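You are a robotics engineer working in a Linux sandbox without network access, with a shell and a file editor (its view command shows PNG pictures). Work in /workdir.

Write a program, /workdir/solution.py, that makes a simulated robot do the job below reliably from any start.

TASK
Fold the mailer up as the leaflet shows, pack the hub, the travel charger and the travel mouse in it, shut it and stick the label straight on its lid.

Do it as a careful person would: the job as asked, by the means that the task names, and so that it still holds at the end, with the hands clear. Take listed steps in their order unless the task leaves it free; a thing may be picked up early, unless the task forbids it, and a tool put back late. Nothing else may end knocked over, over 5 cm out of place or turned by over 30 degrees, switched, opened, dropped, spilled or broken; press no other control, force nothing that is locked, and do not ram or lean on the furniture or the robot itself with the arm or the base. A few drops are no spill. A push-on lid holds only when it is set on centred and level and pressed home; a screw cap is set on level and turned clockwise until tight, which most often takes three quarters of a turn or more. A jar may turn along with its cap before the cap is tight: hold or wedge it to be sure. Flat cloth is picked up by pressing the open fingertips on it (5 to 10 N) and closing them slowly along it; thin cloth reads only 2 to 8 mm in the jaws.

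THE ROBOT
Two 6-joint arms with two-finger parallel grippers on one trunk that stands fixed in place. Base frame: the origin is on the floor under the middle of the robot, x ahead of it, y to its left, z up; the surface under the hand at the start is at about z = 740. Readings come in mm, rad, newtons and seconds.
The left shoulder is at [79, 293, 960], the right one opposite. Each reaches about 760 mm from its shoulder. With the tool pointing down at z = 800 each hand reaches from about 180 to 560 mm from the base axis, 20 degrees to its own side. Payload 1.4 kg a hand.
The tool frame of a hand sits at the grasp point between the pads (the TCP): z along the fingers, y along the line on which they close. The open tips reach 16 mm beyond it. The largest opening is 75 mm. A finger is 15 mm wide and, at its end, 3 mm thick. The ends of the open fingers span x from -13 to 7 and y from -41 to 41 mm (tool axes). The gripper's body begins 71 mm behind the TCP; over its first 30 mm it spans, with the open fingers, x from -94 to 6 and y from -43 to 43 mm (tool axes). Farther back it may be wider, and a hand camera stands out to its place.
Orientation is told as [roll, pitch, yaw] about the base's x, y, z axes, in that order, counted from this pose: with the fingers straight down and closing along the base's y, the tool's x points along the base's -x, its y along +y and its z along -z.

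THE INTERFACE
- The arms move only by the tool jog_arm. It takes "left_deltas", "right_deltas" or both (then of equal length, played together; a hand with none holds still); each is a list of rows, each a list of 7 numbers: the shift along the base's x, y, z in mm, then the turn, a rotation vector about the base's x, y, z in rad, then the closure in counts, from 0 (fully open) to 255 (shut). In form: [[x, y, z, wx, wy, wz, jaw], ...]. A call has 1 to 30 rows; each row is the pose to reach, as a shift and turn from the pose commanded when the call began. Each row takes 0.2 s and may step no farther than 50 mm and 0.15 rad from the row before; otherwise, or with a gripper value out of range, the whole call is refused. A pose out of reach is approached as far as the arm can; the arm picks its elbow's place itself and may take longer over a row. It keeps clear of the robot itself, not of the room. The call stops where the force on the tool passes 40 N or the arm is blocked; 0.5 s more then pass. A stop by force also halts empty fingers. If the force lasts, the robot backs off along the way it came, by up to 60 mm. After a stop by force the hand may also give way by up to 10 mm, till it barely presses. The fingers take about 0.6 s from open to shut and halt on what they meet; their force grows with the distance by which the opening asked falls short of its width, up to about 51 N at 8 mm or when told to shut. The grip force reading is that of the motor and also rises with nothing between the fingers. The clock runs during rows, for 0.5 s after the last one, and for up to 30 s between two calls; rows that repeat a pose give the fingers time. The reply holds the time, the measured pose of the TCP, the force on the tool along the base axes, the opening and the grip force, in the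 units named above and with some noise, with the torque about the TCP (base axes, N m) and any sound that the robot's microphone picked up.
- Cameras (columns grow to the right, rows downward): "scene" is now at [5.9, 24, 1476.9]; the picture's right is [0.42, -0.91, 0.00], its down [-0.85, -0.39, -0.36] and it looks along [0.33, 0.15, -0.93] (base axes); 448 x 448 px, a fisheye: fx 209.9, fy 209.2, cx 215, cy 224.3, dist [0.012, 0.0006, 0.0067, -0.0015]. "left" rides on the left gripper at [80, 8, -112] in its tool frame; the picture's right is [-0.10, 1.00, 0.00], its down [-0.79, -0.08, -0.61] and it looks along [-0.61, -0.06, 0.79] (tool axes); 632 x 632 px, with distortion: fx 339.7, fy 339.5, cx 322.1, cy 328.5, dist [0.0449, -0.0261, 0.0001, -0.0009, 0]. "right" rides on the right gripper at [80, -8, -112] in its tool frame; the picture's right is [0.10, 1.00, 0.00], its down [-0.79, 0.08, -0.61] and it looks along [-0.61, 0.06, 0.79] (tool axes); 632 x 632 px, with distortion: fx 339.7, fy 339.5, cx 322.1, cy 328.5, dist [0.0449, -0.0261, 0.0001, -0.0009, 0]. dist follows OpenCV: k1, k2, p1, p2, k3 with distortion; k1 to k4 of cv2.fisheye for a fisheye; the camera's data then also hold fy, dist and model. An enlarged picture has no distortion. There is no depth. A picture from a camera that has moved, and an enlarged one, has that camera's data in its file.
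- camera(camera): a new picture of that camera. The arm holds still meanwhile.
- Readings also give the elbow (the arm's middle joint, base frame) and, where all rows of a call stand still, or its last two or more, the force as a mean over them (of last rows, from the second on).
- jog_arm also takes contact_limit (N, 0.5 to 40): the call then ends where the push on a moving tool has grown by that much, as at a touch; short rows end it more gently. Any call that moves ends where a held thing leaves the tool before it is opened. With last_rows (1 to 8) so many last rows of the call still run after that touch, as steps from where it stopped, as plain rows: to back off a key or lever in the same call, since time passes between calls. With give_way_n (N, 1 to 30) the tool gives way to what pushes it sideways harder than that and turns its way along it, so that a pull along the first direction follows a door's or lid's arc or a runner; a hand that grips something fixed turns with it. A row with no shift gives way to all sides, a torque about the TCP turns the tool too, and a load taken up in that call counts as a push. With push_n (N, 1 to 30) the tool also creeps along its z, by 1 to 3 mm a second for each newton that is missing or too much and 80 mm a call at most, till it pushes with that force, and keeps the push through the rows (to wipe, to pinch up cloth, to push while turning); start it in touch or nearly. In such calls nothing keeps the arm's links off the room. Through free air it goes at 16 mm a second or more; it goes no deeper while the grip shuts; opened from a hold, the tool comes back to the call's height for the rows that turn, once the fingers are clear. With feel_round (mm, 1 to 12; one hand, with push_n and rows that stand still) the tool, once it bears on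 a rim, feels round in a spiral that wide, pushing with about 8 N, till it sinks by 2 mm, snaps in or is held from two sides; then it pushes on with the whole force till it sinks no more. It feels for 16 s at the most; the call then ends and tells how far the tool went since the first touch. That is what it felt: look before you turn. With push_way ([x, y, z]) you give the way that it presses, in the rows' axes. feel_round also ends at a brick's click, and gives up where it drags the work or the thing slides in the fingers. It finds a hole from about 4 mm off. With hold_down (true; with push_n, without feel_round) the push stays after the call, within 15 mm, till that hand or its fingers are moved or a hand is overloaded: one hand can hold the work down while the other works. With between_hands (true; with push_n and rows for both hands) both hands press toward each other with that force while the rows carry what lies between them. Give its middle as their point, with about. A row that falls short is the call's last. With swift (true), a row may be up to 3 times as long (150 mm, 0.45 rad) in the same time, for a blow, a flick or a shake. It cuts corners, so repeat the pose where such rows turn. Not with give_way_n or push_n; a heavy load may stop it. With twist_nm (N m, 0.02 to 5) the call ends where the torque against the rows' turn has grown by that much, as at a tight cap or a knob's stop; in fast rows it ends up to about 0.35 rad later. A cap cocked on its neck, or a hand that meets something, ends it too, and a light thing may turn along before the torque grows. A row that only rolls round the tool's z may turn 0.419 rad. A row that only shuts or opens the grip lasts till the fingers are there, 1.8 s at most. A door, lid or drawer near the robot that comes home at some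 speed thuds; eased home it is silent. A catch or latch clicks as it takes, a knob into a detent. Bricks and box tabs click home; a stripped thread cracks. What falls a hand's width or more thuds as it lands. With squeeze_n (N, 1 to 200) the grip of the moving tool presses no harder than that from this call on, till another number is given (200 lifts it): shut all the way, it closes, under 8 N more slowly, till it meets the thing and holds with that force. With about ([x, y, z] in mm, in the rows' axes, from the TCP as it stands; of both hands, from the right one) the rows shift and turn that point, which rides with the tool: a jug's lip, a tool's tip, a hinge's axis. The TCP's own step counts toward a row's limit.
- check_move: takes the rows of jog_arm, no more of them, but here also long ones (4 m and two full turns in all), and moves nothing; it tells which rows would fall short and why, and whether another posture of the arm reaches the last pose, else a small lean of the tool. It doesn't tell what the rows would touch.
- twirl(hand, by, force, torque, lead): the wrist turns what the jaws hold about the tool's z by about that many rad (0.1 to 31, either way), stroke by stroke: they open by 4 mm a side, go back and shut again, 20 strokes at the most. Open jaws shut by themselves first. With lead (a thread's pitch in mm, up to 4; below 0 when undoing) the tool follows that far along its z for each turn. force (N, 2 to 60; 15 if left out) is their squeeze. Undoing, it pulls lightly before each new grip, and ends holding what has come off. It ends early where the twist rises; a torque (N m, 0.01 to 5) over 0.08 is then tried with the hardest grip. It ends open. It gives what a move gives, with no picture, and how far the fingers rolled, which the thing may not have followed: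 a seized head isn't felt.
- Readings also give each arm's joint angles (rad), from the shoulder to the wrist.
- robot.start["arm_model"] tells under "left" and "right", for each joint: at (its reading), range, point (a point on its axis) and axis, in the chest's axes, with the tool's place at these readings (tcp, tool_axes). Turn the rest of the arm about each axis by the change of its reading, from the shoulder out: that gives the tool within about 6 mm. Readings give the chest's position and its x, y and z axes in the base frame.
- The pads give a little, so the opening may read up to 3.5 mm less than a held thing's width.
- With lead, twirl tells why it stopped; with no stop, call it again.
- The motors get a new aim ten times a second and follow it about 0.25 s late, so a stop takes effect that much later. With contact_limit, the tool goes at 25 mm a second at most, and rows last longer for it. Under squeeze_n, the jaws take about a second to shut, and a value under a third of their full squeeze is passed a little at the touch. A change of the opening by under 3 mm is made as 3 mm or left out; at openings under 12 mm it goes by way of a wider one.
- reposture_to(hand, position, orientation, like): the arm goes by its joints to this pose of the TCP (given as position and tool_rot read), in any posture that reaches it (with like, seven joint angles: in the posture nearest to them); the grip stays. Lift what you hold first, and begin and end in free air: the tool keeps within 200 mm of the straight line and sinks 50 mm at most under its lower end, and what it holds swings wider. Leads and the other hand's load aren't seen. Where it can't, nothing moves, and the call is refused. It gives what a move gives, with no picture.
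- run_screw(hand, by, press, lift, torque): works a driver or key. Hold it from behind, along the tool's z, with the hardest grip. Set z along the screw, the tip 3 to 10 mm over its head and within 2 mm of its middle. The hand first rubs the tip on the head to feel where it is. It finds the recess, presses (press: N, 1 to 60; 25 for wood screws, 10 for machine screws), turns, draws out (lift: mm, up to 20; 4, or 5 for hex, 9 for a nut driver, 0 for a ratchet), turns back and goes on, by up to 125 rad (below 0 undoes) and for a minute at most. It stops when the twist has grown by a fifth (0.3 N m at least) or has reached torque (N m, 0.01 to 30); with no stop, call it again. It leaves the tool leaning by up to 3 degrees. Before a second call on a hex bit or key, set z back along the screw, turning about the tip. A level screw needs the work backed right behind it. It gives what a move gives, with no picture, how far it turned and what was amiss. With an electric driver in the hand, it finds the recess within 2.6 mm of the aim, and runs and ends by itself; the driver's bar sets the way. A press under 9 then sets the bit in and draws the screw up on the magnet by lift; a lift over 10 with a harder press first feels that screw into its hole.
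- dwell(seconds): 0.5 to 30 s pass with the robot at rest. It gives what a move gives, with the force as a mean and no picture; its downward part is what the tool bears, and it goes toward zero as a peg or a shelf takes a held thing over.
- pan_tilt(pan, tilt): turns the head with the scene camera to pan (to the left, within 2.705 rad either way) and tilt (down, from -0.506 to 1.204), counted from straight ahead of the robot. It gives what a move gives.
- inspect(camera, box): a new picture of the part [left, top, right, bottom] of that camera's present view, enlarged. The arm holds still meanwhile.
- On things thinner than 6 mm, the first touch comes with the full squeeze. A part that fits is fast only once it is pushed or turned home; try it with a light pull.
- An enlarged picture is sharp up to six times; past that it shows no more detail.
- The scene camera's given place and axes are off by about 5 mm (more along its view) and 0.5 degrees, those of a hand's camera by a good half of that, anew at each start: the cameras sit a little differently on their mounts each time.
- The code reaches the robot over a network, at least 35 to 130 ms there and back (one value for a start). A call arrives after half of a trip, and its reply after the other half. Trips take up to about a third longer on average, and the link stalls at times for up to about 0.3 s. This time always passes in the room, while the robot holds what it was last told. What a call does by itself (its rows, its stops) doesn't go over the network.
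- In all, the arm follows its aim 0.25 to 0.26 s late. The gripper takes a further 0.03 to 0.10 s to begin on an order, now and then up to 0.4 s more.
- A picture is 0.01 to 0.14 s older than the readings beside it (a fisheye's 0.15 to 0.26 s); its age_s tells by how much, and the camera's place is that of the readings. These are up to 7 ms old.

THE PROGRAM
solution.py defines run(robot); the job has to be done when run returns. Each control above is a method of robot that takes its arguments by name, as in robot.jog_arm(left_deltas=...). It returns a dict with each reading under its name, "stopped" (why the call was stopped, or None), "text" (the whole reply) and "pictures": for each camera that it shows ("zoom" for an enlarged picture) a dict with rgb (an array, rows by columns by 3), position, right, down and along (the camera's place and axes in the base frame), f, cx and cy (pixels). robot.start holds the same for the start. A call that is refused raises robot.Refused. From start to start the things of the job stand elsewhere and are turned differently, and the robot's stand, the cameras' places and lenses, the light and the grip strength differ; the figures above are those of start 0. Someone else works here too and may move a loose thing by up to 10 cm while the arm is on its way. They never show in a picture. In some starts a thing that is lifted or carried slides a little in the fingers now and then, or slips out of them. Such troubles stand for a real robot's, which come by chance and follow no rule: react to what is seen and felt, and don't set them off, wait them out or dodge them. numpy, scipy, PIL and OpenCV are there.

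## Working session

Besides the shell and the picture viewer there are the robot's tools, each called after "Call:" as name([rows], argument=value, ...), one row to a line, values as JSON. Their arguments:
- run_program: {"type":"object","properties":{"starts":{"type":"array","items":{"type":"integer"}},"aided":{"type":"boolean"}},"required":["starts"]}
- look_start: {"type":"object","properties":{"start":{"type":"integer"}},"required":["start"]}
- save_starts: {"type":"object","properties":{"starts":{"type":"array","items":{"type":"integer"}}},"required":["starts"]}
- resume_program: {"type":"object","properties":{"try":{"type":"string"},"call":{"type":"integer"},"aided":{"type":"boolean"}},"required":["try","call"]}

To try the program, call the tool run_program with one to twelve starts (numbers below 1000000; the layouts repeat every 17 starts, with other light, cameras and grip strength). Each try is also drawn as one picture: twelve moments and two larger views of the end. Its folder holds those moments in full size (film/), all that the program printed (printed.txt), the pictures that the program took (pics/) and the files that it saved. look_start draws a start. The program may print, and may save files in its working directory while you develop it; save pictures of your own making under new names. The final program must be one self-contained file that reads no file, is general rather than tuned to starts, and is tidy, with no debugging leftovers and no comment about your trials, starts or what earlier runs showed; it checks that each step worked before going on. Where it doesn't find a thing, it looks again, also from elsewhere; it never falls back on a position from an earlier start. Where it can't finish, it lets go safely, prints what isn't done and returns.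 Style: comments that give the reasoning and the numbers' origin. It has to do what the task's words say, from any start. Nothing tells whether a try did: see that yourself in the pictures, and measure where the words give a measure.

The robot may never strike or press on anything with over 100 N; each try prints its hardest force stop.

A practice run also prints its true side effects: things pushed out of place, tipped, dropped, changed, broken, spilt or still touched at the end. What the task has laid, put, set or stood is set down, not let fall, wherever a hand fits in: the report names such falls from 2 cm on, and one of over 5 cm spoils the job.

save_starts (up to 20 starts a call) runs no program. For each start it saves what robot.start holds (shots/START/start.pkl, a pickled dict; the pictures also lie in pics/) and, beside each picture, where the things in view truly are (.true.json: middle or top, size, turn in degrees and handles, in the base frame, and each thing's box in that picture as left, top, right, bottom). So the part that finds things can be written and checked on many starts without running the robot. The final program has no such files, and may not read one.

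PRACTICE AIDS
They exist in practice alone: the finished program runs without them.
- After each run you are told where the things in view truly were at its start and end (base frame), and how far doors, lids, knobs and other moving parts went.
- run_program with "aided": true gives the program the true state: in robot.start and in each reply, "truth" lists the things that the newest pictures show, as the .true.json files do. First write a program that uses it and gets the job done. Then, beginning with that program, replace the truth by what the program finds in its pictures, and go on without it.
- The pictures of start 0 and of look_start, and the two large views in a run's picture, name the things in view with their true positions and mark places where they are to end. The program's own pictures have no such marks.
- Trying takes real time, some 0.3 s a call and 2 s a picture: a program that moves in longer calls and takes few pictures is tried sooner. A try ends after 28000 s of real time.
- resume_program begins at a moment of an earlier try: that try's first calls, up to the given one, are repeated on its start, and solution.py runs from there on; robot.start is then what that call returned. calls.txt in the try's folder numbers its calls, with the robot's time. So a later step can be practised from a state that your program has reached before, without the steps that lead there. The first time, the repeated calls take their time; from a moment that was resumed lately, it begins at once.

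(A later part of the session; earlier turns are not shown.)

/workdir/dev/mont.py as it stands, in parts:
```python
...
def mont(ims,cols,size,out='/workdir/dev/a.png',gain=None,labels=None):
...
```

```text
truly, at the start (base frame, mm): mailer middle [438.0, -112.0, 741.0], turned -58.0 degrees; hub middle [386.0, 141.0, 748.0], turned 24.0 degrees; mailer inside top [442.0, -109.0, 743.0], turned -58.0 degrees; travel charger middle [312.0, -460.0, 751.0], turned -16.0 degrees; travel mouse middle [544.0, 191.0, 752.0], turned -13.0 degrees; label middle [460.0, -405.0, 815.0], turned -118.0 degrees; orange clip caddy middle [340.0, 300.0, 759.0], turned -84.0 degrees; mailer front wall middle [367.0, -157.0, 741.0], turned to 0.0 degrees (shut 90.0, open 0.0); mailer right front ear middle [434.0, -262.0, 741.0], turned to -0.0 degrees (shut 90.0, open 0.0); mailer left front ear middle [301.0, -51.0, 741.0], turned to -0.0 degrees (shut 90.0, open 0.0); mailer right outer wall middle [509.0, -223.0, 741.0], turned to -0.0 degrees (shut 90.0, open 0.0); mailer right wall top middle [526.0, -250.0, 741.0], turned to 0.0 degrees (shut 90.0, open 0.0); label feeder middle [493.0, -423.0, 777.0], turned -118.0 degrees; mailer right inner wall middle [542.0, -277.0, 741.0], turned to 0.0 degrees (shut 90.0, open 0.0); mailer left outer wall middle [368.0, 0.0, 741.0], turned to -0.0 degrees (shut 90.0, open 0.0); mailer back wall middle [510.0, -66.0, 741.0], turned to -0.0 degrees (shut 90.0, open 0.0)
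truly, at the end (base frame, mm): mailer middle [366.0, 15.0, 741.0], turned -84.0 degrees; travel charger middle [359.0, -31.0, 754.0], turned 95.0 degrees; label middle [368.0, -7.0, 801.0], turned -85.0 degrees; orange clip caddy middle [340.0, 300.0, 759.0], turned -84.0 degrees; label feeder middle [483.0, -422.0, 777.0], turned -113.0 degrees; mailer left wall top middle [357.0, 115.0, 799.0], turned to 80.8 degrees (shut 90.0, open 0.0); mailer left front ear middle [325.0, 112.0, 769.0], turned to 89.5 degrees (shut 90.0, open 0.0); mailer left outer wall middle [356.0, 118.0, 770.0], turned to 89.6 degrees (shut 90.0, open 0.0); mailer right wall top middle [376.0, -85.0, 799.0], turned to 80.7 degrees (shut 90.0, open 0.0); mailer left lid wing middle [356.0, 106.0, 778.0], turned to 90.8 degrees (shut 90.0, open 0.0); mailer left inner wall middle [357.0, 111.0, 772.0], turned to 98.4 degrees (shut 90.0, open 0.0); mailer right front ear middle [344.0, -88.0, 769.0], turned to 89.5 degrees (shut 90.0, open 0.0); mailer left back ear middle [387.0, 118.0, 768.0], turned to 89.5 degrees (shut 90.0, open 0.0); mailer right outer wall middle [376.0, -88.0, 770.0], turned to 89.6 degrees (shut 90.0, open 0.0); mailer right lid wing middle [374.0, -77.0, 778.0], turned to 90.0 degrees (shut 90.0, open 0.0); mailer right inner wall middle [376.0, -81.0, 772.0], turned to 98.5 degrees (shut 90.0, open 0.0)
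truly, parts that move: mailer front wall turns from 90 (shut) to 0 (open) degrees: 0 at the start, -0.1 to 152.3 on the way, 89.1 at the end; mailer right front ear turns from 90 (shut) to 0 (open) degrees: -0 at the start, -20 to 153.7 on the way, 89.5 at the end; mailer left front ear turns from 90 (shut) to 0 (open) degrees: -0 at the start, -42.7 to 155.4 on the way, 89.5 at the end; mailer right outer wall turns from 90 (shut) to 0 (open) degrees: -0 at the start, -0.1 to 90.4 on the way, 89.6 at the end; mailer right wall top turns from 90 (shut) to 0 (open) degrees: 0 at the start, -0.2 to 98.7 on the way, 80.7 at the end; mailer right inner wall turns from 90 (shut) to 0 (open) degrees: 0 at the start, 0 to 111.6 on the way, 98.5 at the end; mailer left outer wall turns from 90 (shut) to 0 (open) degrees: -0 at the start, -0 to 90.5 on the way, 89.6 at the end; mailer back wall turns from 90 (shut) to 0 (open) degrees: -0 at the start, -2.2 to 91.4 on the way, 91.3 at the end
The mailer is folded, packed, shut and labelled.

start 233: the program ran to its end; ended at 1177 s after 765 calls; force stops 0; side effects: none; picture: runs/145_start233/film.png
truly, at the start (base frame, mm): mailer middle [415.0, -124.0, 741.0], turned -105.0 degrees; hub middle [381.0, 288.0, 748.0], turned -59.0 degrees; mailer inside top [419.0, -125.0, 743.0], turned -105.0 degrees; travel charger middle [250.0, -357.0, 751.0], turned 58.0 degrees; travel mouse middle [288.0, 62.0, 752.0], turned 178.0 degrees; label middle [432.0, -462.0, 815.0], turned -102.0 degrees; mailer right front ear middle [303.0, -224.0, 741.0], turned to -0.0 degrees (shut 90.0, open 0.0); mailer right wall top middle [373.0, -283.0, 741.0], turned to 0.0 degrees (shut 90.0, open 0.0);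 mailer right outer wall middle [382.0, -252.0, 741.0], turned to -0.0 degrees (shut 90.0, open 0.0); mailer right inner wall middle [365.0, -313.0, 741.0], turned to 0.0 degrees (shut 90.0, open 0.0); mailer left front ear middle [366.0, 18.0, 741.0], turned to -0.0 degrees (shut 90.0, open 0.0); mailer front wall middle [333.0, -103.0, 741.0], turned to 0.0 degrees (shut 90.0, open 0.0); mailer right back ear middle [464.0, -267.0, 741.0], turned to 0.0 degrees (shut 90.0, open 0.0); mailer left outer wall middle [449.0, 3.0, 741.0], turned to -0.0 degrees (shut 90.0, open 0.0); mailer left wall top middle [457.0, 34.0, 741.0], turned to 0.0 degrees (shut 90.0, open 0.0); mailer left inner wall middle [465.0, 64.0, 741.0], turned to 0.0 degrees (shut 90.0, open 0.0)
truly, at the end (base frame, mm): mailer middle [358.0, -32.0, 741.0], turned -94.0 degrees; travel charger middle [343.0, -75.0, 754.0], turned 85.0 degrees; label middle [356.0, -53.0, 801.0], turned -94.0 degrees; orange clip caddy middle [240.0, 300.0, 759.0], turned -84.0 degrees; label feeder middle [454.0, -467.0, 777.0], turned -97.0 degrees; mailer right wall top middle [351.0, -132.0, 799.0], turned to 80.8 degrees (shut 90.0, open 0.0); mailer right front ear middle [319.0, -129.0, 769.0], turned to 89.5 degrees (shut 90.0, open 0.0); mailer right outer wall middle [351.0, -135.0, 770.0], turned to 89.6 degrees (shut 90.0, open 0.0); mailer right lid wing middle [351.0, -123.0, 778.0], turned to 90.2 degrees (shut 90.0, open 0.0); mailer right inner wall middle [351.0, -128.0, 772.0], turned to 98.4 degrees (shut 90.0, open 0.0); mailer left wall top middle [365.0, 68.0, 799.0], turned to 80.4 degrees (shut 90.0, open 0.0); mailer left front ear middle [333.0, 70.0, 769.0], turned to 89.5 degrees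 (shut 90.0, open 0.0)
truly, parts that move: mailer right front ear turns from 90 (shut) to 0 (open) degrees: -0 at the start, -39.7 to 150.4 on the way, 89.5 at the end; mailer right wall top turns from 90 (shut) to 0 (open) degrees: 0 at the start, -0.1 to 98.1 on the way, 80.8 at the end; mailer right outer wall turns from 90 (shut) to 0 (open) degrees: -0 at the start, -0.3 to 90.5 on the way, 89.6 at the end; mailer right inner wall turns from 90 (shut) to 0 (open) degrees: 0 at the start, 0 to 106.1 on the way, 98.4 at the end; mailer left front ear turns from 90 (shut) to 0 (open) degrees: -0 at the start, -18.4 to 157.1 on the way, 89.5 at the end; mailer front wall turns from 90 (shut) to 0 (open) degrees: 0 at the start, -2.6 to 151.5 on the way, 89.1 at the end; mailer right back ear turns from 90 (shut) to 0 (open) degrees: 0 at the start, -1.1 to 149.4 on the way, 89.5 at the end; mailer left outer wall turns from 90 (shut) to 0 (open) degrees: -0 at the start, -0.2 to 90.4 on the way, 89.6 at the end
Trying again, as a move ended early (out of reach).
The mailer is folded, packed, shut and labelled.

start 234: the program ran to its end; ended at 966 s after 604 calls; force stops 0; side effects: none; picture: runs/145_start234/film.png
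truly, at the start (base frame, mm): mailer middle [428.0, 73.0, 741.0], turned -68.0 degrees; hub middle [637.0, 309.0, 748.0], turned -99.0 degrees; mailer inside top [431.0, 74.0, 743.0], turned -68.0 degrees; travel charger middle [435.0, -226.0, 751.0], turned -64.0 degrees; travel mouse middle [484.0, 335.0, 752.0], turned 107.0 degrees; label middle [588.0, -209.0, 815.0], turned -124.0 degrees; mailer left outer wall middle [378.0, 195.0, 741.0], turned to -0.0 degrees (shut 90.0, open 0.0); mailer left wall top middle [366.0, 224.0, 741.0], turned to 0.0 degrees (shut 90.0, open 0.0); mailer left front ear middle [303.0, 157.0, 741.0], turned to -0.0 degrees (shut 90.0, open 0.0); mailer left inner wall middle [354.0, 253.0, 741.0], turned to 0.0 degrees (shut 90.0, open 0.0); mailer left back ear middle [458.0, 220.0, 741.0], turned to 0.0 degrees (shut 90.0, open 0.0); mailer front wall middle [349.0, 41.0, 741.0], turned to 0.0 degrees (shut 90.0, open 0.0); mailer right front ear middle [397.0, -75.0, 741.0], turned to -0.0 degrees (shut 90.0, open 0.0); mailer back wall middle [507.0, 105.0, 741.0], turned to -0.0 degrees (shut 90.0, open 0.0); mailer left lid wing middle [542.0, 241.0, 741.0], turned to 0.0 degrees (shut 90.0, open 0.0); mailer right outer wall middle [477.0, -50.0, 741.0], turned to -0.0 degrees (shut 90.0, open 0.0)
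truly, at the end (base frame, mm): mailer middle [348.0, -8.0, 741.0], turned -89.0 degrees; travel charger middle [337.0, -51.0, 754.0], turned -90.0 degrees; label middle [349.0, -29.0, 801.0], turned -89.0 degrees; orange clip caddy middle [340.0, 450.0, 759.0], turned -84.0 degrees; mailer right wall top middle [349.0, -108.0, 799.0], turned to 80.9 degrees (shut 90.0, open 0.0); mailer left wall top middle [347.0, 92.0, 799.0], turned to 80.6 degrees (shut 90.0, open 0.0); mailer right front ear middle [317.0, -109.0, 769.0], turned to 89.5 degrees (shut 90.0, open 0.0); mailer right outer wall middle [349.0, -112.0, 770.0], turned to 89.6 degrees (shut 90.0, open 0.0); mailer right lid wing middle [348.0, -100.0, 778.0], turned to 88.9 degrees (shut 90.0, open 0.0); mailer left front ear middle [315.0, 92.0, 769.0], turned to 89.5 degrees (shut 90.0, open 0.0); mailer right inner wall middle [349.0, -104.0, 772.0], turned to 98.3 degrees (shut 90.0, open 0.0); mailer left outer wall middle [347.0, 95.0, 770.0], turned to 89.6 degrees (shut 90.0, open 0.0); mailer left inner wall middle [347.0, 88.0, 772.0], turned to 98.6 degrees (shut 90.0, open 0.0); mailer left lid wing middle [346.0, 83.0, 778.0], turned to 91.9 degrees (shut 90.0, open 0.0); mailer left back ear middle [378.0, 92.0, 768.0], turned to 89.5 degrees (shut 90.0, open 0.0)
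truly, parts that move: mailer left outer wall turns from 90 (shut) to 0 (open) degrees: -0 at the start, -0.1 to 90.4 on the way, 89.6 at the end; mailer left wall top turns from 90 (shut) to 0 (open) degrees: 0 at the start, -0.3 to 98.8 on the way, 80.6 at the end; mailer left front ear turns from 90 (shut) to 0 (open) degrees: -0 at the start, -25 to 146.7 on the way, 89.5 at the end; mailer left inner wall turns from 90 (shut) to 0 (open) degrees: 0 at the start, 0 to 111.3 on the way, 98.6 at the end; mailer left back ear turns from 90 (shut) to 0 (open) degrees: 0 at the start, -1.1 to 147.9 on the way, 89.5 at the end; mailer front wall turns from 90 (shut) to 0 (open) degrees: 0 at the start, -0.5 to 147.1 on the way, 89.1 at the end; mailer right front ear turns from 90 (shut) to 0 (open) degrees: -0 at the start, -10.4 to 159.2 on the way, 89.5 at the end; mailer back wall turns from 90 (shut) to 0 (open) degrees: -0 at the start, -0.5 to 91.4 on the way, 91.3 at the end
The mailer is folded, packed, shut and labelled.
```

```bash
cd /workdir && cmp solution.py old/solution_ctx22a.py; ls runs/145_start222/pics | grep png | awk -F_ '$1>400' | tr '\n' ' '; echo; grep -n "reposture" runs/145_start222/calls.txt; cat dev/seq.py; cat dev/mont.py; awk 'length>120' solution.py
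```

```text
427_zoom.png 429_zoom.png 430_zoom.png 434_left.png 441_zoom.png 453_zoom.png 454_zoom.png 456_zoom.png 457_zoom.png 461_right.png 468_zoom.png 480_zoom.png 481_zoom.png 483_zoom.png 484_zoom.png 488_left.png 504_zoom.png 505_zoom.png 506_zoom.png 508_zoom.png 509_zoom.png 510_zoom.png 511_zoom.png 512_zoom.png 513_zoom.png 514_zoom.png 515_zoom.png 519_left.png 526_zoom.png 536_zoom.png 537_zoom.png 538_zoom.png 540_zoom.png 541_zoom.png 542_zoom.png 543_zoom.png 544_zoom.png 545_zoom.png 546_zoom.png 547_zoom.png 558_right.png 581_zoom.png 583_zoom.png 584_zoom.png 585_zoom.png 586_zoom.png 587_zoom.png 588_zoom.png 589_zoom.png 590_zoom.png 592_zoom.png 593_zoom.png 594_zoom.png 595_zoom.png 596_zoom.png 597_zoom.png 598_zoom.png 599_zoom.png 601_zoom.png 602_zoom.png 603_zoom.png 604_zoom.png 605_zoom.png 606_zoom.png 607_zoom.png 608_zoom.png 613_left.png 626_zoom.png 627_zoom.png 628_zoom.png 630_zoom.png 631_zoom.png 635_left.png 641_zoom.png 643_zoom.png 644_zoom.png 645_zoom.png 646_zoom.png 647_zoom.png 648_zoom.png 649_zoom.png 650_zoom.png 652_zoom.png 653_zoom.png 654_zoom.png 655_zoom.png 656_zoom.png 657_zoom.png 658_zoom.png 659_zoom.png 661_zoom.png 662_zoom.png 663_zoom.png 664_zoom.png 665_zoom.png 666_zoom.png 667_zoom.png 668_zoom.png 673_left.png 688_zoom.png 689_zoom.png 690_zoom.png 691_zoom.png 692_zoom.png 693_zoom.png 694_zoom.png 695_zoom.png 699_left.png 707_zoom.png 728_zoom.png 730_zoom.png 731_zoom.png 735_left.png 741_zoom.png 743_zoom.png 744_zoom.png 745_zoom.png 746_zoom.png 747_zoom.png 748_zoom.png 749_zoom.png 750_zoom.png 752_zoom.png 753_zoom.png 754_zoom.png 755_zoom.png 756_zoom.png 757_zoom.png 758_zoom.png 759_zoom.png 761_zoom.png 762_zoom.png 763_zoom.png 764_zoom.png 765_zoom.png 766_zoom.png 767_zoom.png 768_zoom.png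 770_left.png 772_left.png 774_left.png 777_right.png 779_right.png 781_right.png 788_zoom.png 790_zoom.png 791_zoom.png 795_left.png 801_zoom.png 803_zoom.png 804_zoom.png 805_zoom.png 806_zoom.png 807_zoom.png 808_zoom.png 809_zoom.png 810_zoom.png 812_zoom.png 813_zoom.png 814_zoom.png 815_zoom.png 816_zoom.png 817_zoom.png 818_zoom.png 819_zoom.png 821_zoom.png 822_zoom.png 823_zoom.png 824_zoom.png 825_zoom.png 826_zoom.png 827_zoom.png 828_zoom.png 830_left.png 832_left.png 834_left.png 837_right.png 839_right.png 841_right.png 
1:1 0.8 s reposture_to
2:2 1.7 s reposture_to
344:344 600.3 s reposture_to
345:345 601.2 s reposture_to
379:379 689.5 s reposture_to
380:380 690.4 s reposture_to
453:453 796.0 s reposture_to
454:454 796.9 s reposture_to
485:485 827.9 s reposture_to
486:486 828.8 s reposture_to
508:508 849.0 s reposture_to
510:510 850.7 s reposture_to
512:512 852.7 s reposture_to
514:514 854.7 s reposture_to
517:517 856.8 s reposture_to
519:519 858.7 s reposture_to
521:521 860.6 s reposture_to
523:523 862.5 s reposture_to
525:525 864.5 s reposture_to
527:527 866.4 s reposture_to
529:529 868.1 s reposture_to
532:532 871.3 s reposture_to
534:534 873.2 s reposture_to
571:571 898.1 s reposture_to
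572:572 898.9 s reposture_to
574:574 901.0 s reposture_to
575:575 901.9 s reposture_to
660:660 981.2 s reposture_to
663:663 983.2 s reposture_to
665:665 984.9 s reposture_to
667:667 987.3 s reposture_to
669:669 989.0 s reposture_to
671:671 990.7 s reposture_to
673:673 992.4 s reposture_to
675:675 994.1 s reposture_to
"""dev only: the calls of a try in one line"""
import sys,re
for r in sys.argv[1:]:
    o=''
    for l in open(f'/workdir/runs/{r}/calls.txt'):
        n,t,_,k=l.split()[:4]
        o+={'jog_arm':'.','inspect':'I','camera':'C','check_move':'?','dwell':'d','reposture_to':f'R{n}','pan_tilt':'P'}[k]
    print(r,re.sub(r'\?{4,}','?*',o)[50:])
import sys,glob,cv2,numpy as np
def mont(ims,cols,size,out='/workdir/dev/a.png',gain=None,labels=None):
    L=[]
    for i,im in enumerate(ims):
        im=im.astype('f4'); g=gain or 200/np.percentile(im,97)
        im=255*np.clip(im*g/255,0,1)**0.7
        h,w=im.shape[:2]
        im=cv2.resize(im,(size,int(size*h/w)),interpolation=cv2.INTER_CUBIC if size>w else cv2.INTER_AREA).clip(0,255).astype('u1')
        if labels: cv2.putText(im,labels[i],(3,14),cv2.FONT_HERSHEY_SIMPLEX,.45,(0,255,255),1)
        L.append(im)
    while len(L)%cols: L.append(L[0]*0)
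    cv2.imwrite(out,np.vstack([np.hstack(L[i:i+cols]) for i in range(0,len(L),cols)]))
if __name__=='__main__':
    f=sys.argv[3:]
    mont([cv2.imread(x) for x in f],int(sys.argv[1]),int(sys.argv[2]),labels=[x.split('/')[-1][:-4] for x in f])
        if cost == np.inf:              # a fingertip may lean any way, so it gets 12 cm farther than jaws across a thing
```

View /workdir/runs/145_start222/film.png

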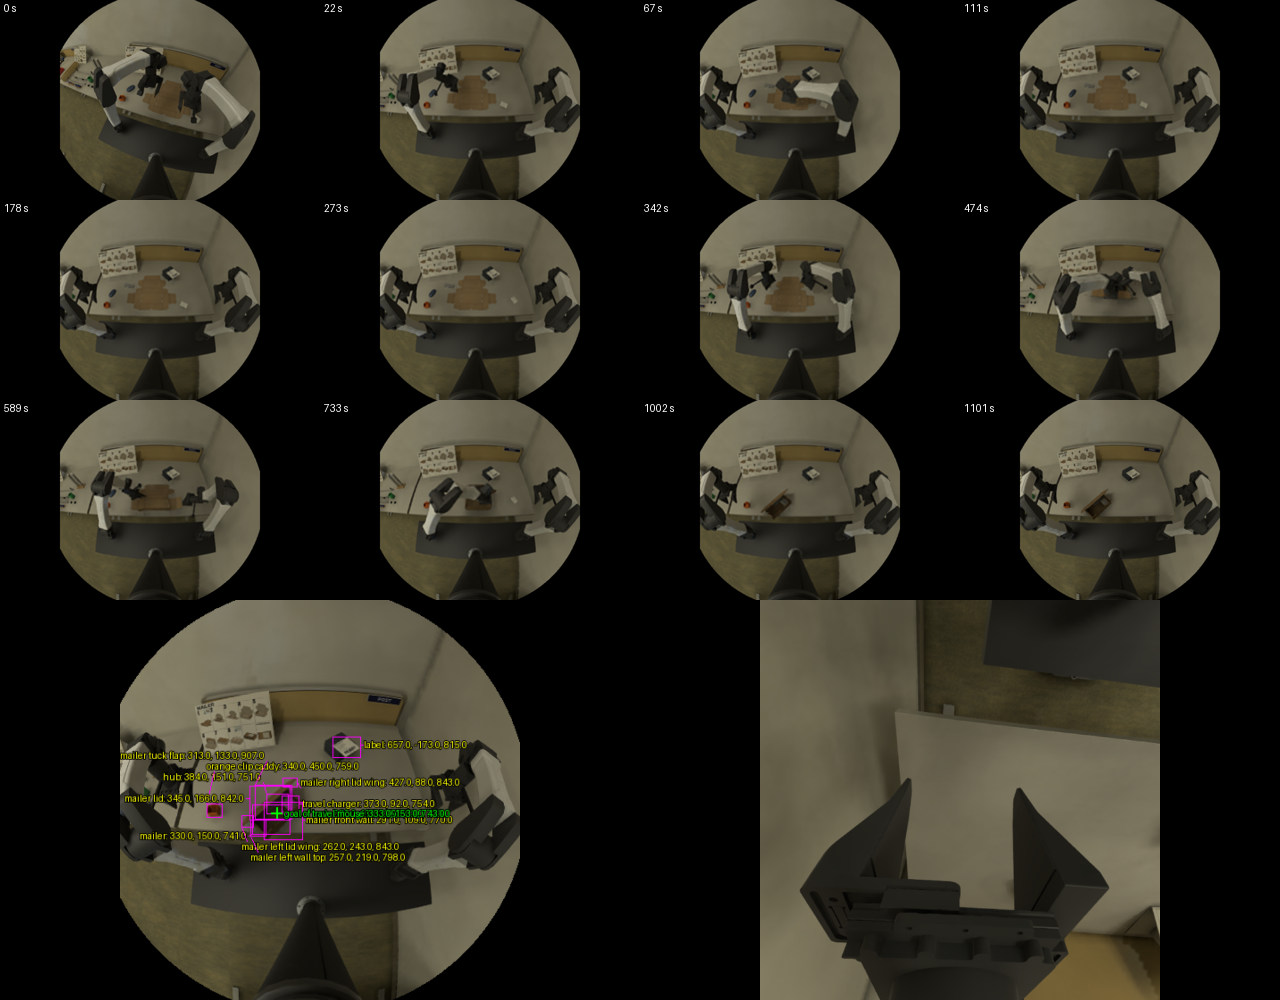

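```bash
cd /workdir/runs/145_start222/pics && python /workdir/dev/mont.py 4 380 484_zoom.png 488_left.png 505_zoom.png 506_zoom.png 519_left.png 526_zoom.png 536_zoom.png 538_zoom.png 558_right.png 581_zoom.png 613_left.png 626_zoom.png 635_left.png 641_zoom.png 673_left.png 699_left.png 707_zoom.png 728_zoom.png 735_left.png 741_zoom.png; python /workdir/dev/seq.py 145_start222 145_start233; sed -n '440,456p;478,490p' ../calls.txt | tr '\n' ';'
```

```text
145_start222 IIIIIII?*...C.............IIIIIIII...C.............IIIIIIII.I??.............I??...............I.............dI....II??.............II.............d...d...........d....I.....I...I..d...d...d..........R344R345........I....I..d...d............R379R380......I.II...C......I..........II.II...C......I..........II.II...C......R453R454.......III.IIIIIIII..C......I.R485R486......III.IIIIIIII...R508.R510.R512.R514C.R517.R519.R521.R523.R525.R527.R529..R532.R534..I.IIIIIIII.IIIIIIII.IIIIIIII....C.R571R572.R574R575.....III.II...C.....I.IIIIIIII.IIIIIIII.IIIIIIII....C.............IIIIIIII...C......R660I.R663.R665.R667.R669.R671.R673.R675.....I.II...C.....I.IIIIIIII.IIIIIIII.IIIIIIII.C.C.C..C.C.C......I.II..C.....I.IIIIIIII.IIIIIIII.IIIIIIII.C.C.C..C.C.C......
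145_start233 IIIIIII?*...C.............IIIIIIII...C.............IIIIIIII...C.............IIIIIIII.I??.....................I?*.......R310.R312....I?*...R329.R331.R333.R335.R337.R339.R341.R343.R345.R347....I?*............I...........dI....II??............II??..............II??............II............d...d............d....I.....I..I..d...d...d...........R506R507........I.....I..I..d...d............R545R546......I.II...C......I..........II.II...C......I...........II.II..C......I..........II....I..I......d.....I....I.......d....d.....II..........d......I..dC.II.IIIIIIII?*...C........dC...dC...........................II
440 777.4 s jog_arm;441 777.5 s inspect;442 777.8 s inspect;443 780.5 s jog_arm;444 782.2 s jog_arm;445 783.2 s jog_arm;446 783.4 s camera;447 784.8 s jog_arm;448 786.0 s jog_arm;449 786.9 s jog_arm;450 789.7 s jog_arm;451 791.7 s jog_arm;452 795.2 s jog_arm;453 796.0 s reposture_to;454 796.9 s reposture_to;455 798.1 s jog_arm;456 799.4 s jog_arm;478 817.4 s jog_arm;479 818.2 s jog_arm;480 821.3 s jog_arm;481 822.8 s jog_arm;482 824.1 s jog_arm;483 824.3 s inspect;484 827.1 s jog_arm;485 827.9 s reposture_to;486 828.8 s reposture_to;487 830.1 s jog_arm;488 831.4 s jog_arm;489 832.6 s jog_arm;490 833.9 s jog_arm;
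```

View /workdir/dev/a.png

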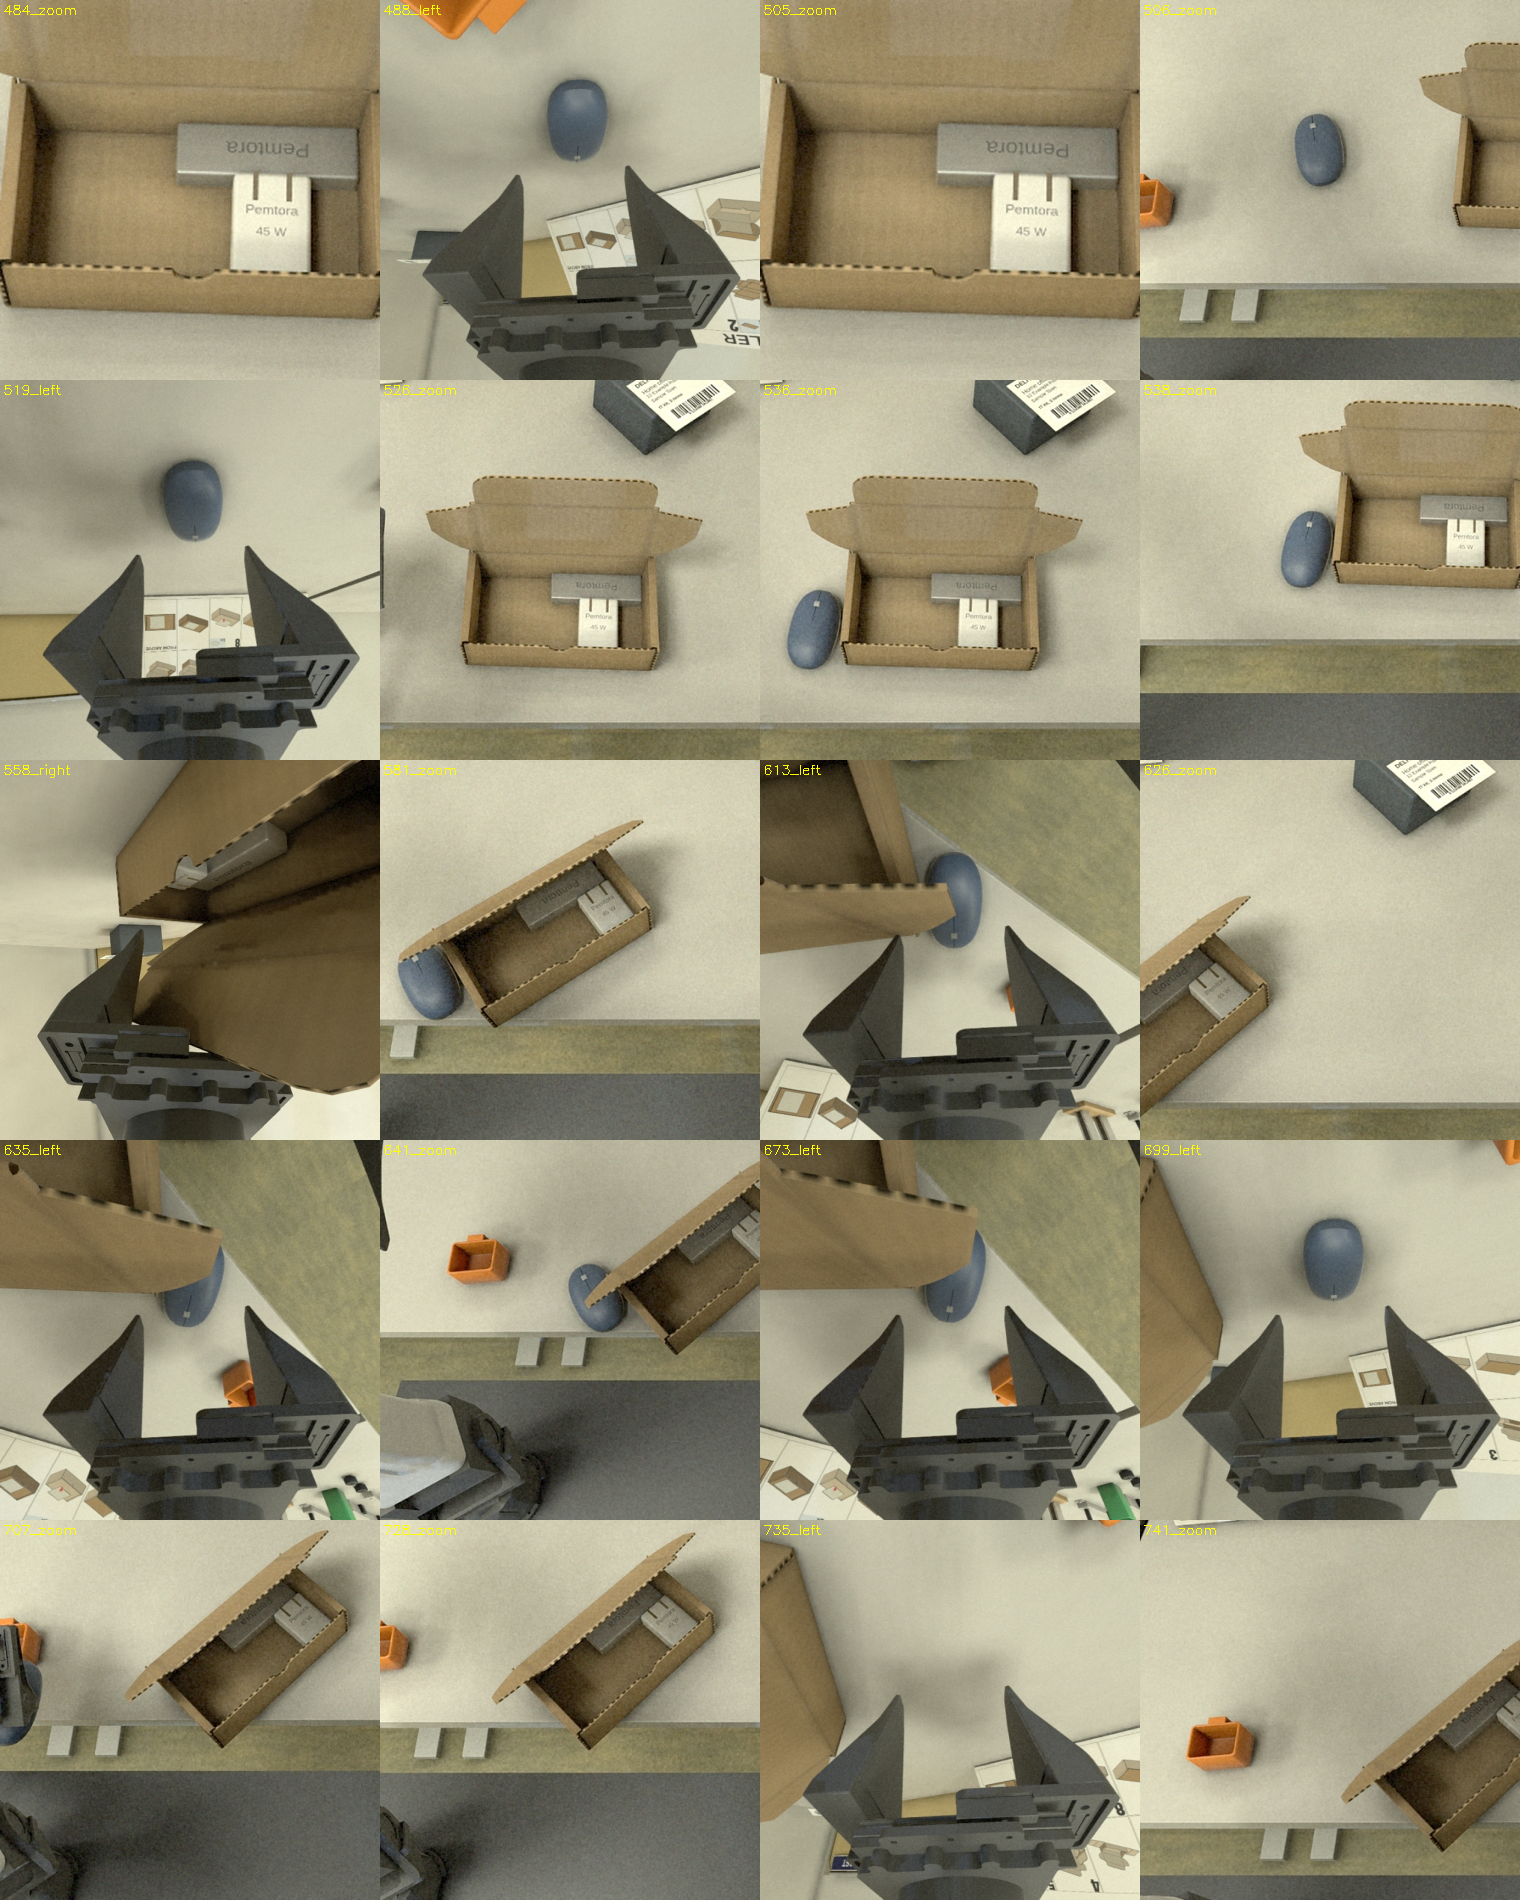

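```bash
cd /workdir && python - <<'EOF'
import glob,re,os
tot=0
for d in sorted(glob.glob('runs/1[0-4][0-9]_*'))+sorted(glob.glob('runs/09*')):
    try: L=[l.split()[:4] for l in open(d+'/calls.txt')]
    except: continue
    s=''.join({'jog_arm':'.','inspect':'I','camera':'C','check_move':'?','dwell':'d','reposture_to':'R','pan_tilt':'P'}.get(l[3],'x') for l in L)
    if 'I.II' in s and len(s)>450: tot+=1
    for m in re.finditer(r'(?<!d)C(\.{4,12}(?:I+\.{0,8})?)RR',s[60:]):
        i=60+m.start();e=60+m.end()-3
        print(d,m[0],'call',L[e][0],'grip t',L[i+4][1],'dt %.1f'%(float(L[e][1])-float(L[i+4][1])))
print(tot)
EOF
sed -n '428,440p' runs/145_start222/calls.txt | tr '\n' ';'; grep -n "def grip_front" -A28 src/f_fold.py; grep -n "def fold_flaps" -A28 src/g_shut.py; grep -n "def shut" -A40 src/g_shut.py
```

```text
runs/100_start81 C.....RR call 184 grip t 210.7 dt 3.0
runs/100_start82 C.....RR call 424 grip t 741.5 dt 2.0
runs/100_start82 C.....RR call 451 grip t 767.1 dt 2.1
runs/100_start89 C.....RR call 299 grip t 574.7 dt 1.6
runs/102_start103 C.......RR call 218 grip t 201.2 dt 3.3
runs/102_start103 C.....RR call 257 grip t 235.2 dt 1.7
runs/102_start114 C.......RR call 634 grip t 1020.9 dt 5.4
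runs/102_start115 C.....RR call 461 grip t 682.0 dt 1.3
runs/105_start107 C.....RR call 139 grip t 169.4 dt 1.7
runs/107_start122 C.....I..RR call 601 grip t 988.0 dt 10.4
runs/107_start122 C.....I..RR call 617 grip t 1008.4 dt 9.8
runs/107_start131 C.....RR call 207 grip t 237.2 dt 1.8
runs/107_start131 C......RR call 524 grip t 777.6 dt 3.8
runs/117_start137 C.....RR call 178 grip t 236.7 dt 1.8
runs/117_start138 C.......RR call 700 grip t 1108.5 dt 5.9
runs/117_start139 C......RR call 257 grip t 263.6 dt 6.3
runs/117_start143 C......I.RR call 356 grip t 566.0 dt 7.1
runs/118_start143 C......I.RR call 356 grip t 566.0 dt 7.6
runs/120_start143 C......I.RR call 356 grip t 566.0 dt 8.3
runs/121_start143 C......I.RR call 356 grip t 566.0 dt 8.3
runs/122_start157 C......RR call 343 grip t 614.7 dt 4.4
runs/124_start143 C.....RR call 435 grip t 669.2 dt 1.8
runs/125_start143 C..........RR call 359 grip t 566.6 dt 9.2
runs/127_start164 C......RR call 365 grip t 604.7 dt 3.1
runs/127_start164 C......RR call 396 grip t 635.7 dt 4.6
runs/132_start187 C.....RR call 390 grip t 614.6 dt 2.0
runs/132_start194 C.....RR call 405 grip t 654.3 dt 2.4
runs/133_start199 C.....RR call 121 grip t 157.4 dt 1.7
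runs/139_start202 C.......RR call 676 grip t 1017.9 dt 5.3
runs/139_start205 C.....RR call 434 grip t 729.7 dt 1.4
runs/139_start205 C.....RR call 462 grip t 756.6 dt 1.8
runs/139_start206 C......RR call 174 grip t 201.7 dt 2.9
runs/139_start207 C......RR call 485 grip t 688.1 dt 3.8
runs/139_start208 C......RR call 351 grip t 629.2 dt 4.8
runs/139_start208 C......RR call 398 grip t 692.5 dt 4.1
runs/139_start231 C.....RR call 110 grip t 169.7 dt 3.1
runs/139_start231 C.....RR call 243 grip t 309.2 dt 2.8
runs/139_start231 C......RR call 515 grip t 782.9 dt 6.7
runs/141_start205 C.....RR call 411 grip t 683.1 dt 1.7
runs/141_start212 C......RR call 454 grip t 635.1 dt 4.6
runs/141_start217 C......I.RR call 455 grip t 697.8 dt 6.3
runs/141_start220 C.....RR call 308 grip t 516.3 dt 2.3
runs/141_start220 C......RR call 353 grip t 569.4 dt 3.3
runs/141_start221 C......RR call 457 grip t 692.7 dt 4.6
runs/145_start222 C......RR call 452 grip t 789.7 dt 5.5
runs/145_start222 C......I.RR call 484 grip t 821.3 dt 5.8
runs/145_start225 C......I.RR call 414 grip t 717.9 dt 7.2
runs/145_start225 C.....RR call 470 grip t 781.0 dt 1.6
runs/145_start226 C.......RR call 160 grip t 211.3 dt 3.6
runs/145_start227 C......I.RR call 396 grip t 665.3 dt 7.5
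runs/145_start228 C......I.RR call 369 grip t 604.0 dt 6.8
runs/145_start229 C......I.RR call 504 grip t 729.0 dt 4.8
runs/145_start229 C......I.RR call 561 grip t 782.5 dt 6.3
runs/145_start230 C......RR call 354 grip t 569.1 dt 5.0
runs/090_start55 C.....RR call 476 grip t 854.6 dt 3.8
runs/090_start60 C.....RR call 573 grip t 952.8 dt 0.9
167
428 762.3 s jog_arm;429 763.3 s jog_arm;430 765.6 s jog_arm;431 766.7 s jog_arm;432 767.5 s jog_arm;433 768.5 s jog_arm;434 770.0 s jog_arm;435 771.8 s jog_arm;436 774.1 s jog_arm;437 776.0 s jog_arm;438 776.1 s inspect;439 776.3 s inspect;440 777.4 s jog_arm;249:    def grip_front(self, arm, goal):
250-        """Take the front wall from above, near the hand's own end, and bring it to a place."""
251-        target = self.spot([-FLOOR_X, arm.side * 60, 43], mirrored(arm.side, 90, 52, 90))
252-        self.hop({arm: (pose(35 * UP) @ target, 36)}, 90)
253-        self.move(arm, [target] * 4, 80, opening=[36, 0, 0, 0])
254-        self.expect(self.has_card(arm), "the front wall isn't in the jaws")
255-        self.take_along(arm, target, goal)
256-        trace(self, "front gripped", arm)
257-
258-    # ------------------------------------------------------------ ears and side walls
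259-
260-    def fold_ear(self, arm, wall):
261-        """Step 3 of the leaflet: sweep an ear into the tray with the shut fingers."""
262-        side, sign, ear = arm.side, PANELS[wall][2][0], (wall + " ear", arm.side)
263-        if ear in self.folds:
264-            return
265-
266-        def step(angle, reach=40.0, off=(0, 0, 0)):
267-            # The fingertips stay ahead: the thick part of the fingers would jam near the ear's crease.
268-            toward = 60 if wall == "back" else np.interp(angle, [60, 150], [60, 100])
269-            place = folded(ear, [sign * (FLOOR_X + 20), side * (EAR_Y + reach), -4], {wall: 86, ear: angle})
270-            return place + np.multiply(off, [1, side, 1]), mirrored(side, -70, 33, toward)
271-        # Bending the wall has pushed its ears backward.
272-        self.stroke(arm, [step(-35, 45, off) for off in [(0, 35, 70), (0, 35, 5), (0, 0, 0)]], 170)
273-        # An ear that rests at less than 83 degrees stands out over the side wall and holds it down.
274-        angles = np.array([0, 30, 60, 90, 120, 150])
275-        pushes = 1.8 * np.c_[-sign * cos(angles), -side * sin(angles), 0 * angles]
276-        self.stroke(arm, [step(angle) for angle in angles], 70, pushes)
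277-        self.rest(6)
69:    def fold_flaps(self, goal):
70-        """Fold what isn't yet bent far enough: a wing under 85 degrees would come down on the side wall's rim."""
71-        for side in SIDES * 2:
72-            arm, holder = self.arms[side], self.arms[-side]
73-            wing, tuck = self.folds.get(("wing", side), 0) < 85, side == RIGHT and self.folds.get("tuck", 0) < 18
74-            if wing or tuck:
75-                self.grip_front(holder, goal)
76-                if wing:
77-                    self.fold_wing(arm)
78-                if tuck:
79-                    self.crease_tuck(arm)
80-                self.let_go(arm, 30, (0, side * 35, 5))
81-                self.let_go(holder)
82-                self.survey("lid", "tuck", ("wing", side))
83-
84-    def clear_front(self):
85-        """Within 6 mm of the front wall the charger would stop the tuck flap; if so, a fingertip drags it back."""
86-        arm, top = self.arms[RIGHT], CARD + GOODS_HEIGHT
87-        for _ in range(3):
88-            points = carry(self.box, grid(np.arange(-52, 26), np.arange(-62, -23), top))
89-            picture = self.look(points)
90-            light = np.percentile(picture.sample(picture.logs()[..., 2], points), 88, axis=1)
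91-            trace(self, "note", "charger", picture, np.sum(light > np.median(light) - 0.25))
92-            # The wall hides the 14 mm behind it from the head, so of the white top's 64 mm at least 56 are to show.
93-            if np.sum(light > np.median(light) - 0.25) >= 56:
94-                return
95-            self.stand_by(arm)
96-            way = [(-25, -160, 60), (-20, -38, 55), (-14, -38, 12), (-14, -38, 2), (4, -38, 2), (0, -38, 12)]
97-            steps = [((x, y, top + z), hand(0, 28)) for x, y, z in way]
156:    def shut(self, goal):
157-        if self.folds["lid"] < 45:
158-            self.fold_flaps(goal)
159-            self.clear_front()
160-        if self.folds["lid"] < 75:
161-            self.tuck_in()
162-        else:                           # the flap is in but has stuck on its way; it slips on when pressed in turns
163-            self.stand_by(self.arms[LEFT])
164-            for y in (45, -45, 0) * 2:
165-                self.dab(on_lid("lid", [212, y, 0], self.folds["lid"] + 3), 12, 30)
166-            self.let_go(self.arms[LEFT], 0, (0, 50, 30))
167-            self.folds = {**self.folds, "lid": 90}
168-        self.survey()
169-        # From the head a half open lid has the same outline as a shut one, so a hand looks from the side.
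170-        arm = self.arms[LEFT]
171-        self.park(self.arms[RIGHT])
172-        self.travel({arm: (self.spot((0, 200, 130), mirrored(LEFT, 90, 25, 90)), FULL_OPENING)})
173-        picture, brown = self.view_box(arm)
174-        self.folds = fit_mailer(picture, brown, self.place, self.folds, ["lid"])[1]
175-        trace(self, "shut", picture, self.folds["lid"])
176-        self.expect(self.folds["lid"] > 86, "the lid doesn't stay shut")
177-
178-    def view_box(self, arm):
179-        """A picture from a hand that has come to rest, and where it shows card."""
180-        self.rest()
181-        picture = self.look_from(arm)
182-        return picture, brownness(picture, table_colour(picture, placed(self.place, rectangle(-90, 90, -200, 150))))
```

```bash
cd /workdir && cat > dev/slips.py <<'EOF'
"""dev only: the head's first picture after each slip"""
import glob,re,os,sys,cv2,json
sys.path.insert(0,'/workdir/dev');from mont import mont
ims=[];lab=[]
for d in sorted(sum((glob.glob(f'/workdir/runs/{r}_*') for r in sys.argv[2:]),[])):
    L=[l.split()[:4] for l in open(d+'/calls.txt')]
    s=''.join({'jog_arm':'.','inspect':'I','camera':'C','check_move':'?','dwell':'d','reposture_to':'R','pan_tilt':'P'}.get(l[3],'x') for l in L)
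    zooms=sorted(glob.glob(d+'/pics/*_zoom.png'),key=lambda f:int(os.path.basename(f).split('_')[0]))
    for m in re.finditer(r'(?<!d)C(\.{4,12}(?:I+\.{0,8})%s)RR'%('?' if sys.argv[1]=='all' else ''),s[60:]):
        k=s[:60+m.end()].count('I')-s.count('I')
        if k<0 and -k<=len(zooms): ims.append(cv2.imread(zooms[k]));lab.append(os.path.basename(d)+' '+L[60+m.end()-3][0])
mont(ims,5,300,labels=lab)
EOF
python dev/slips.py late 107 117 139 141 145
```

```text
(no output)
```

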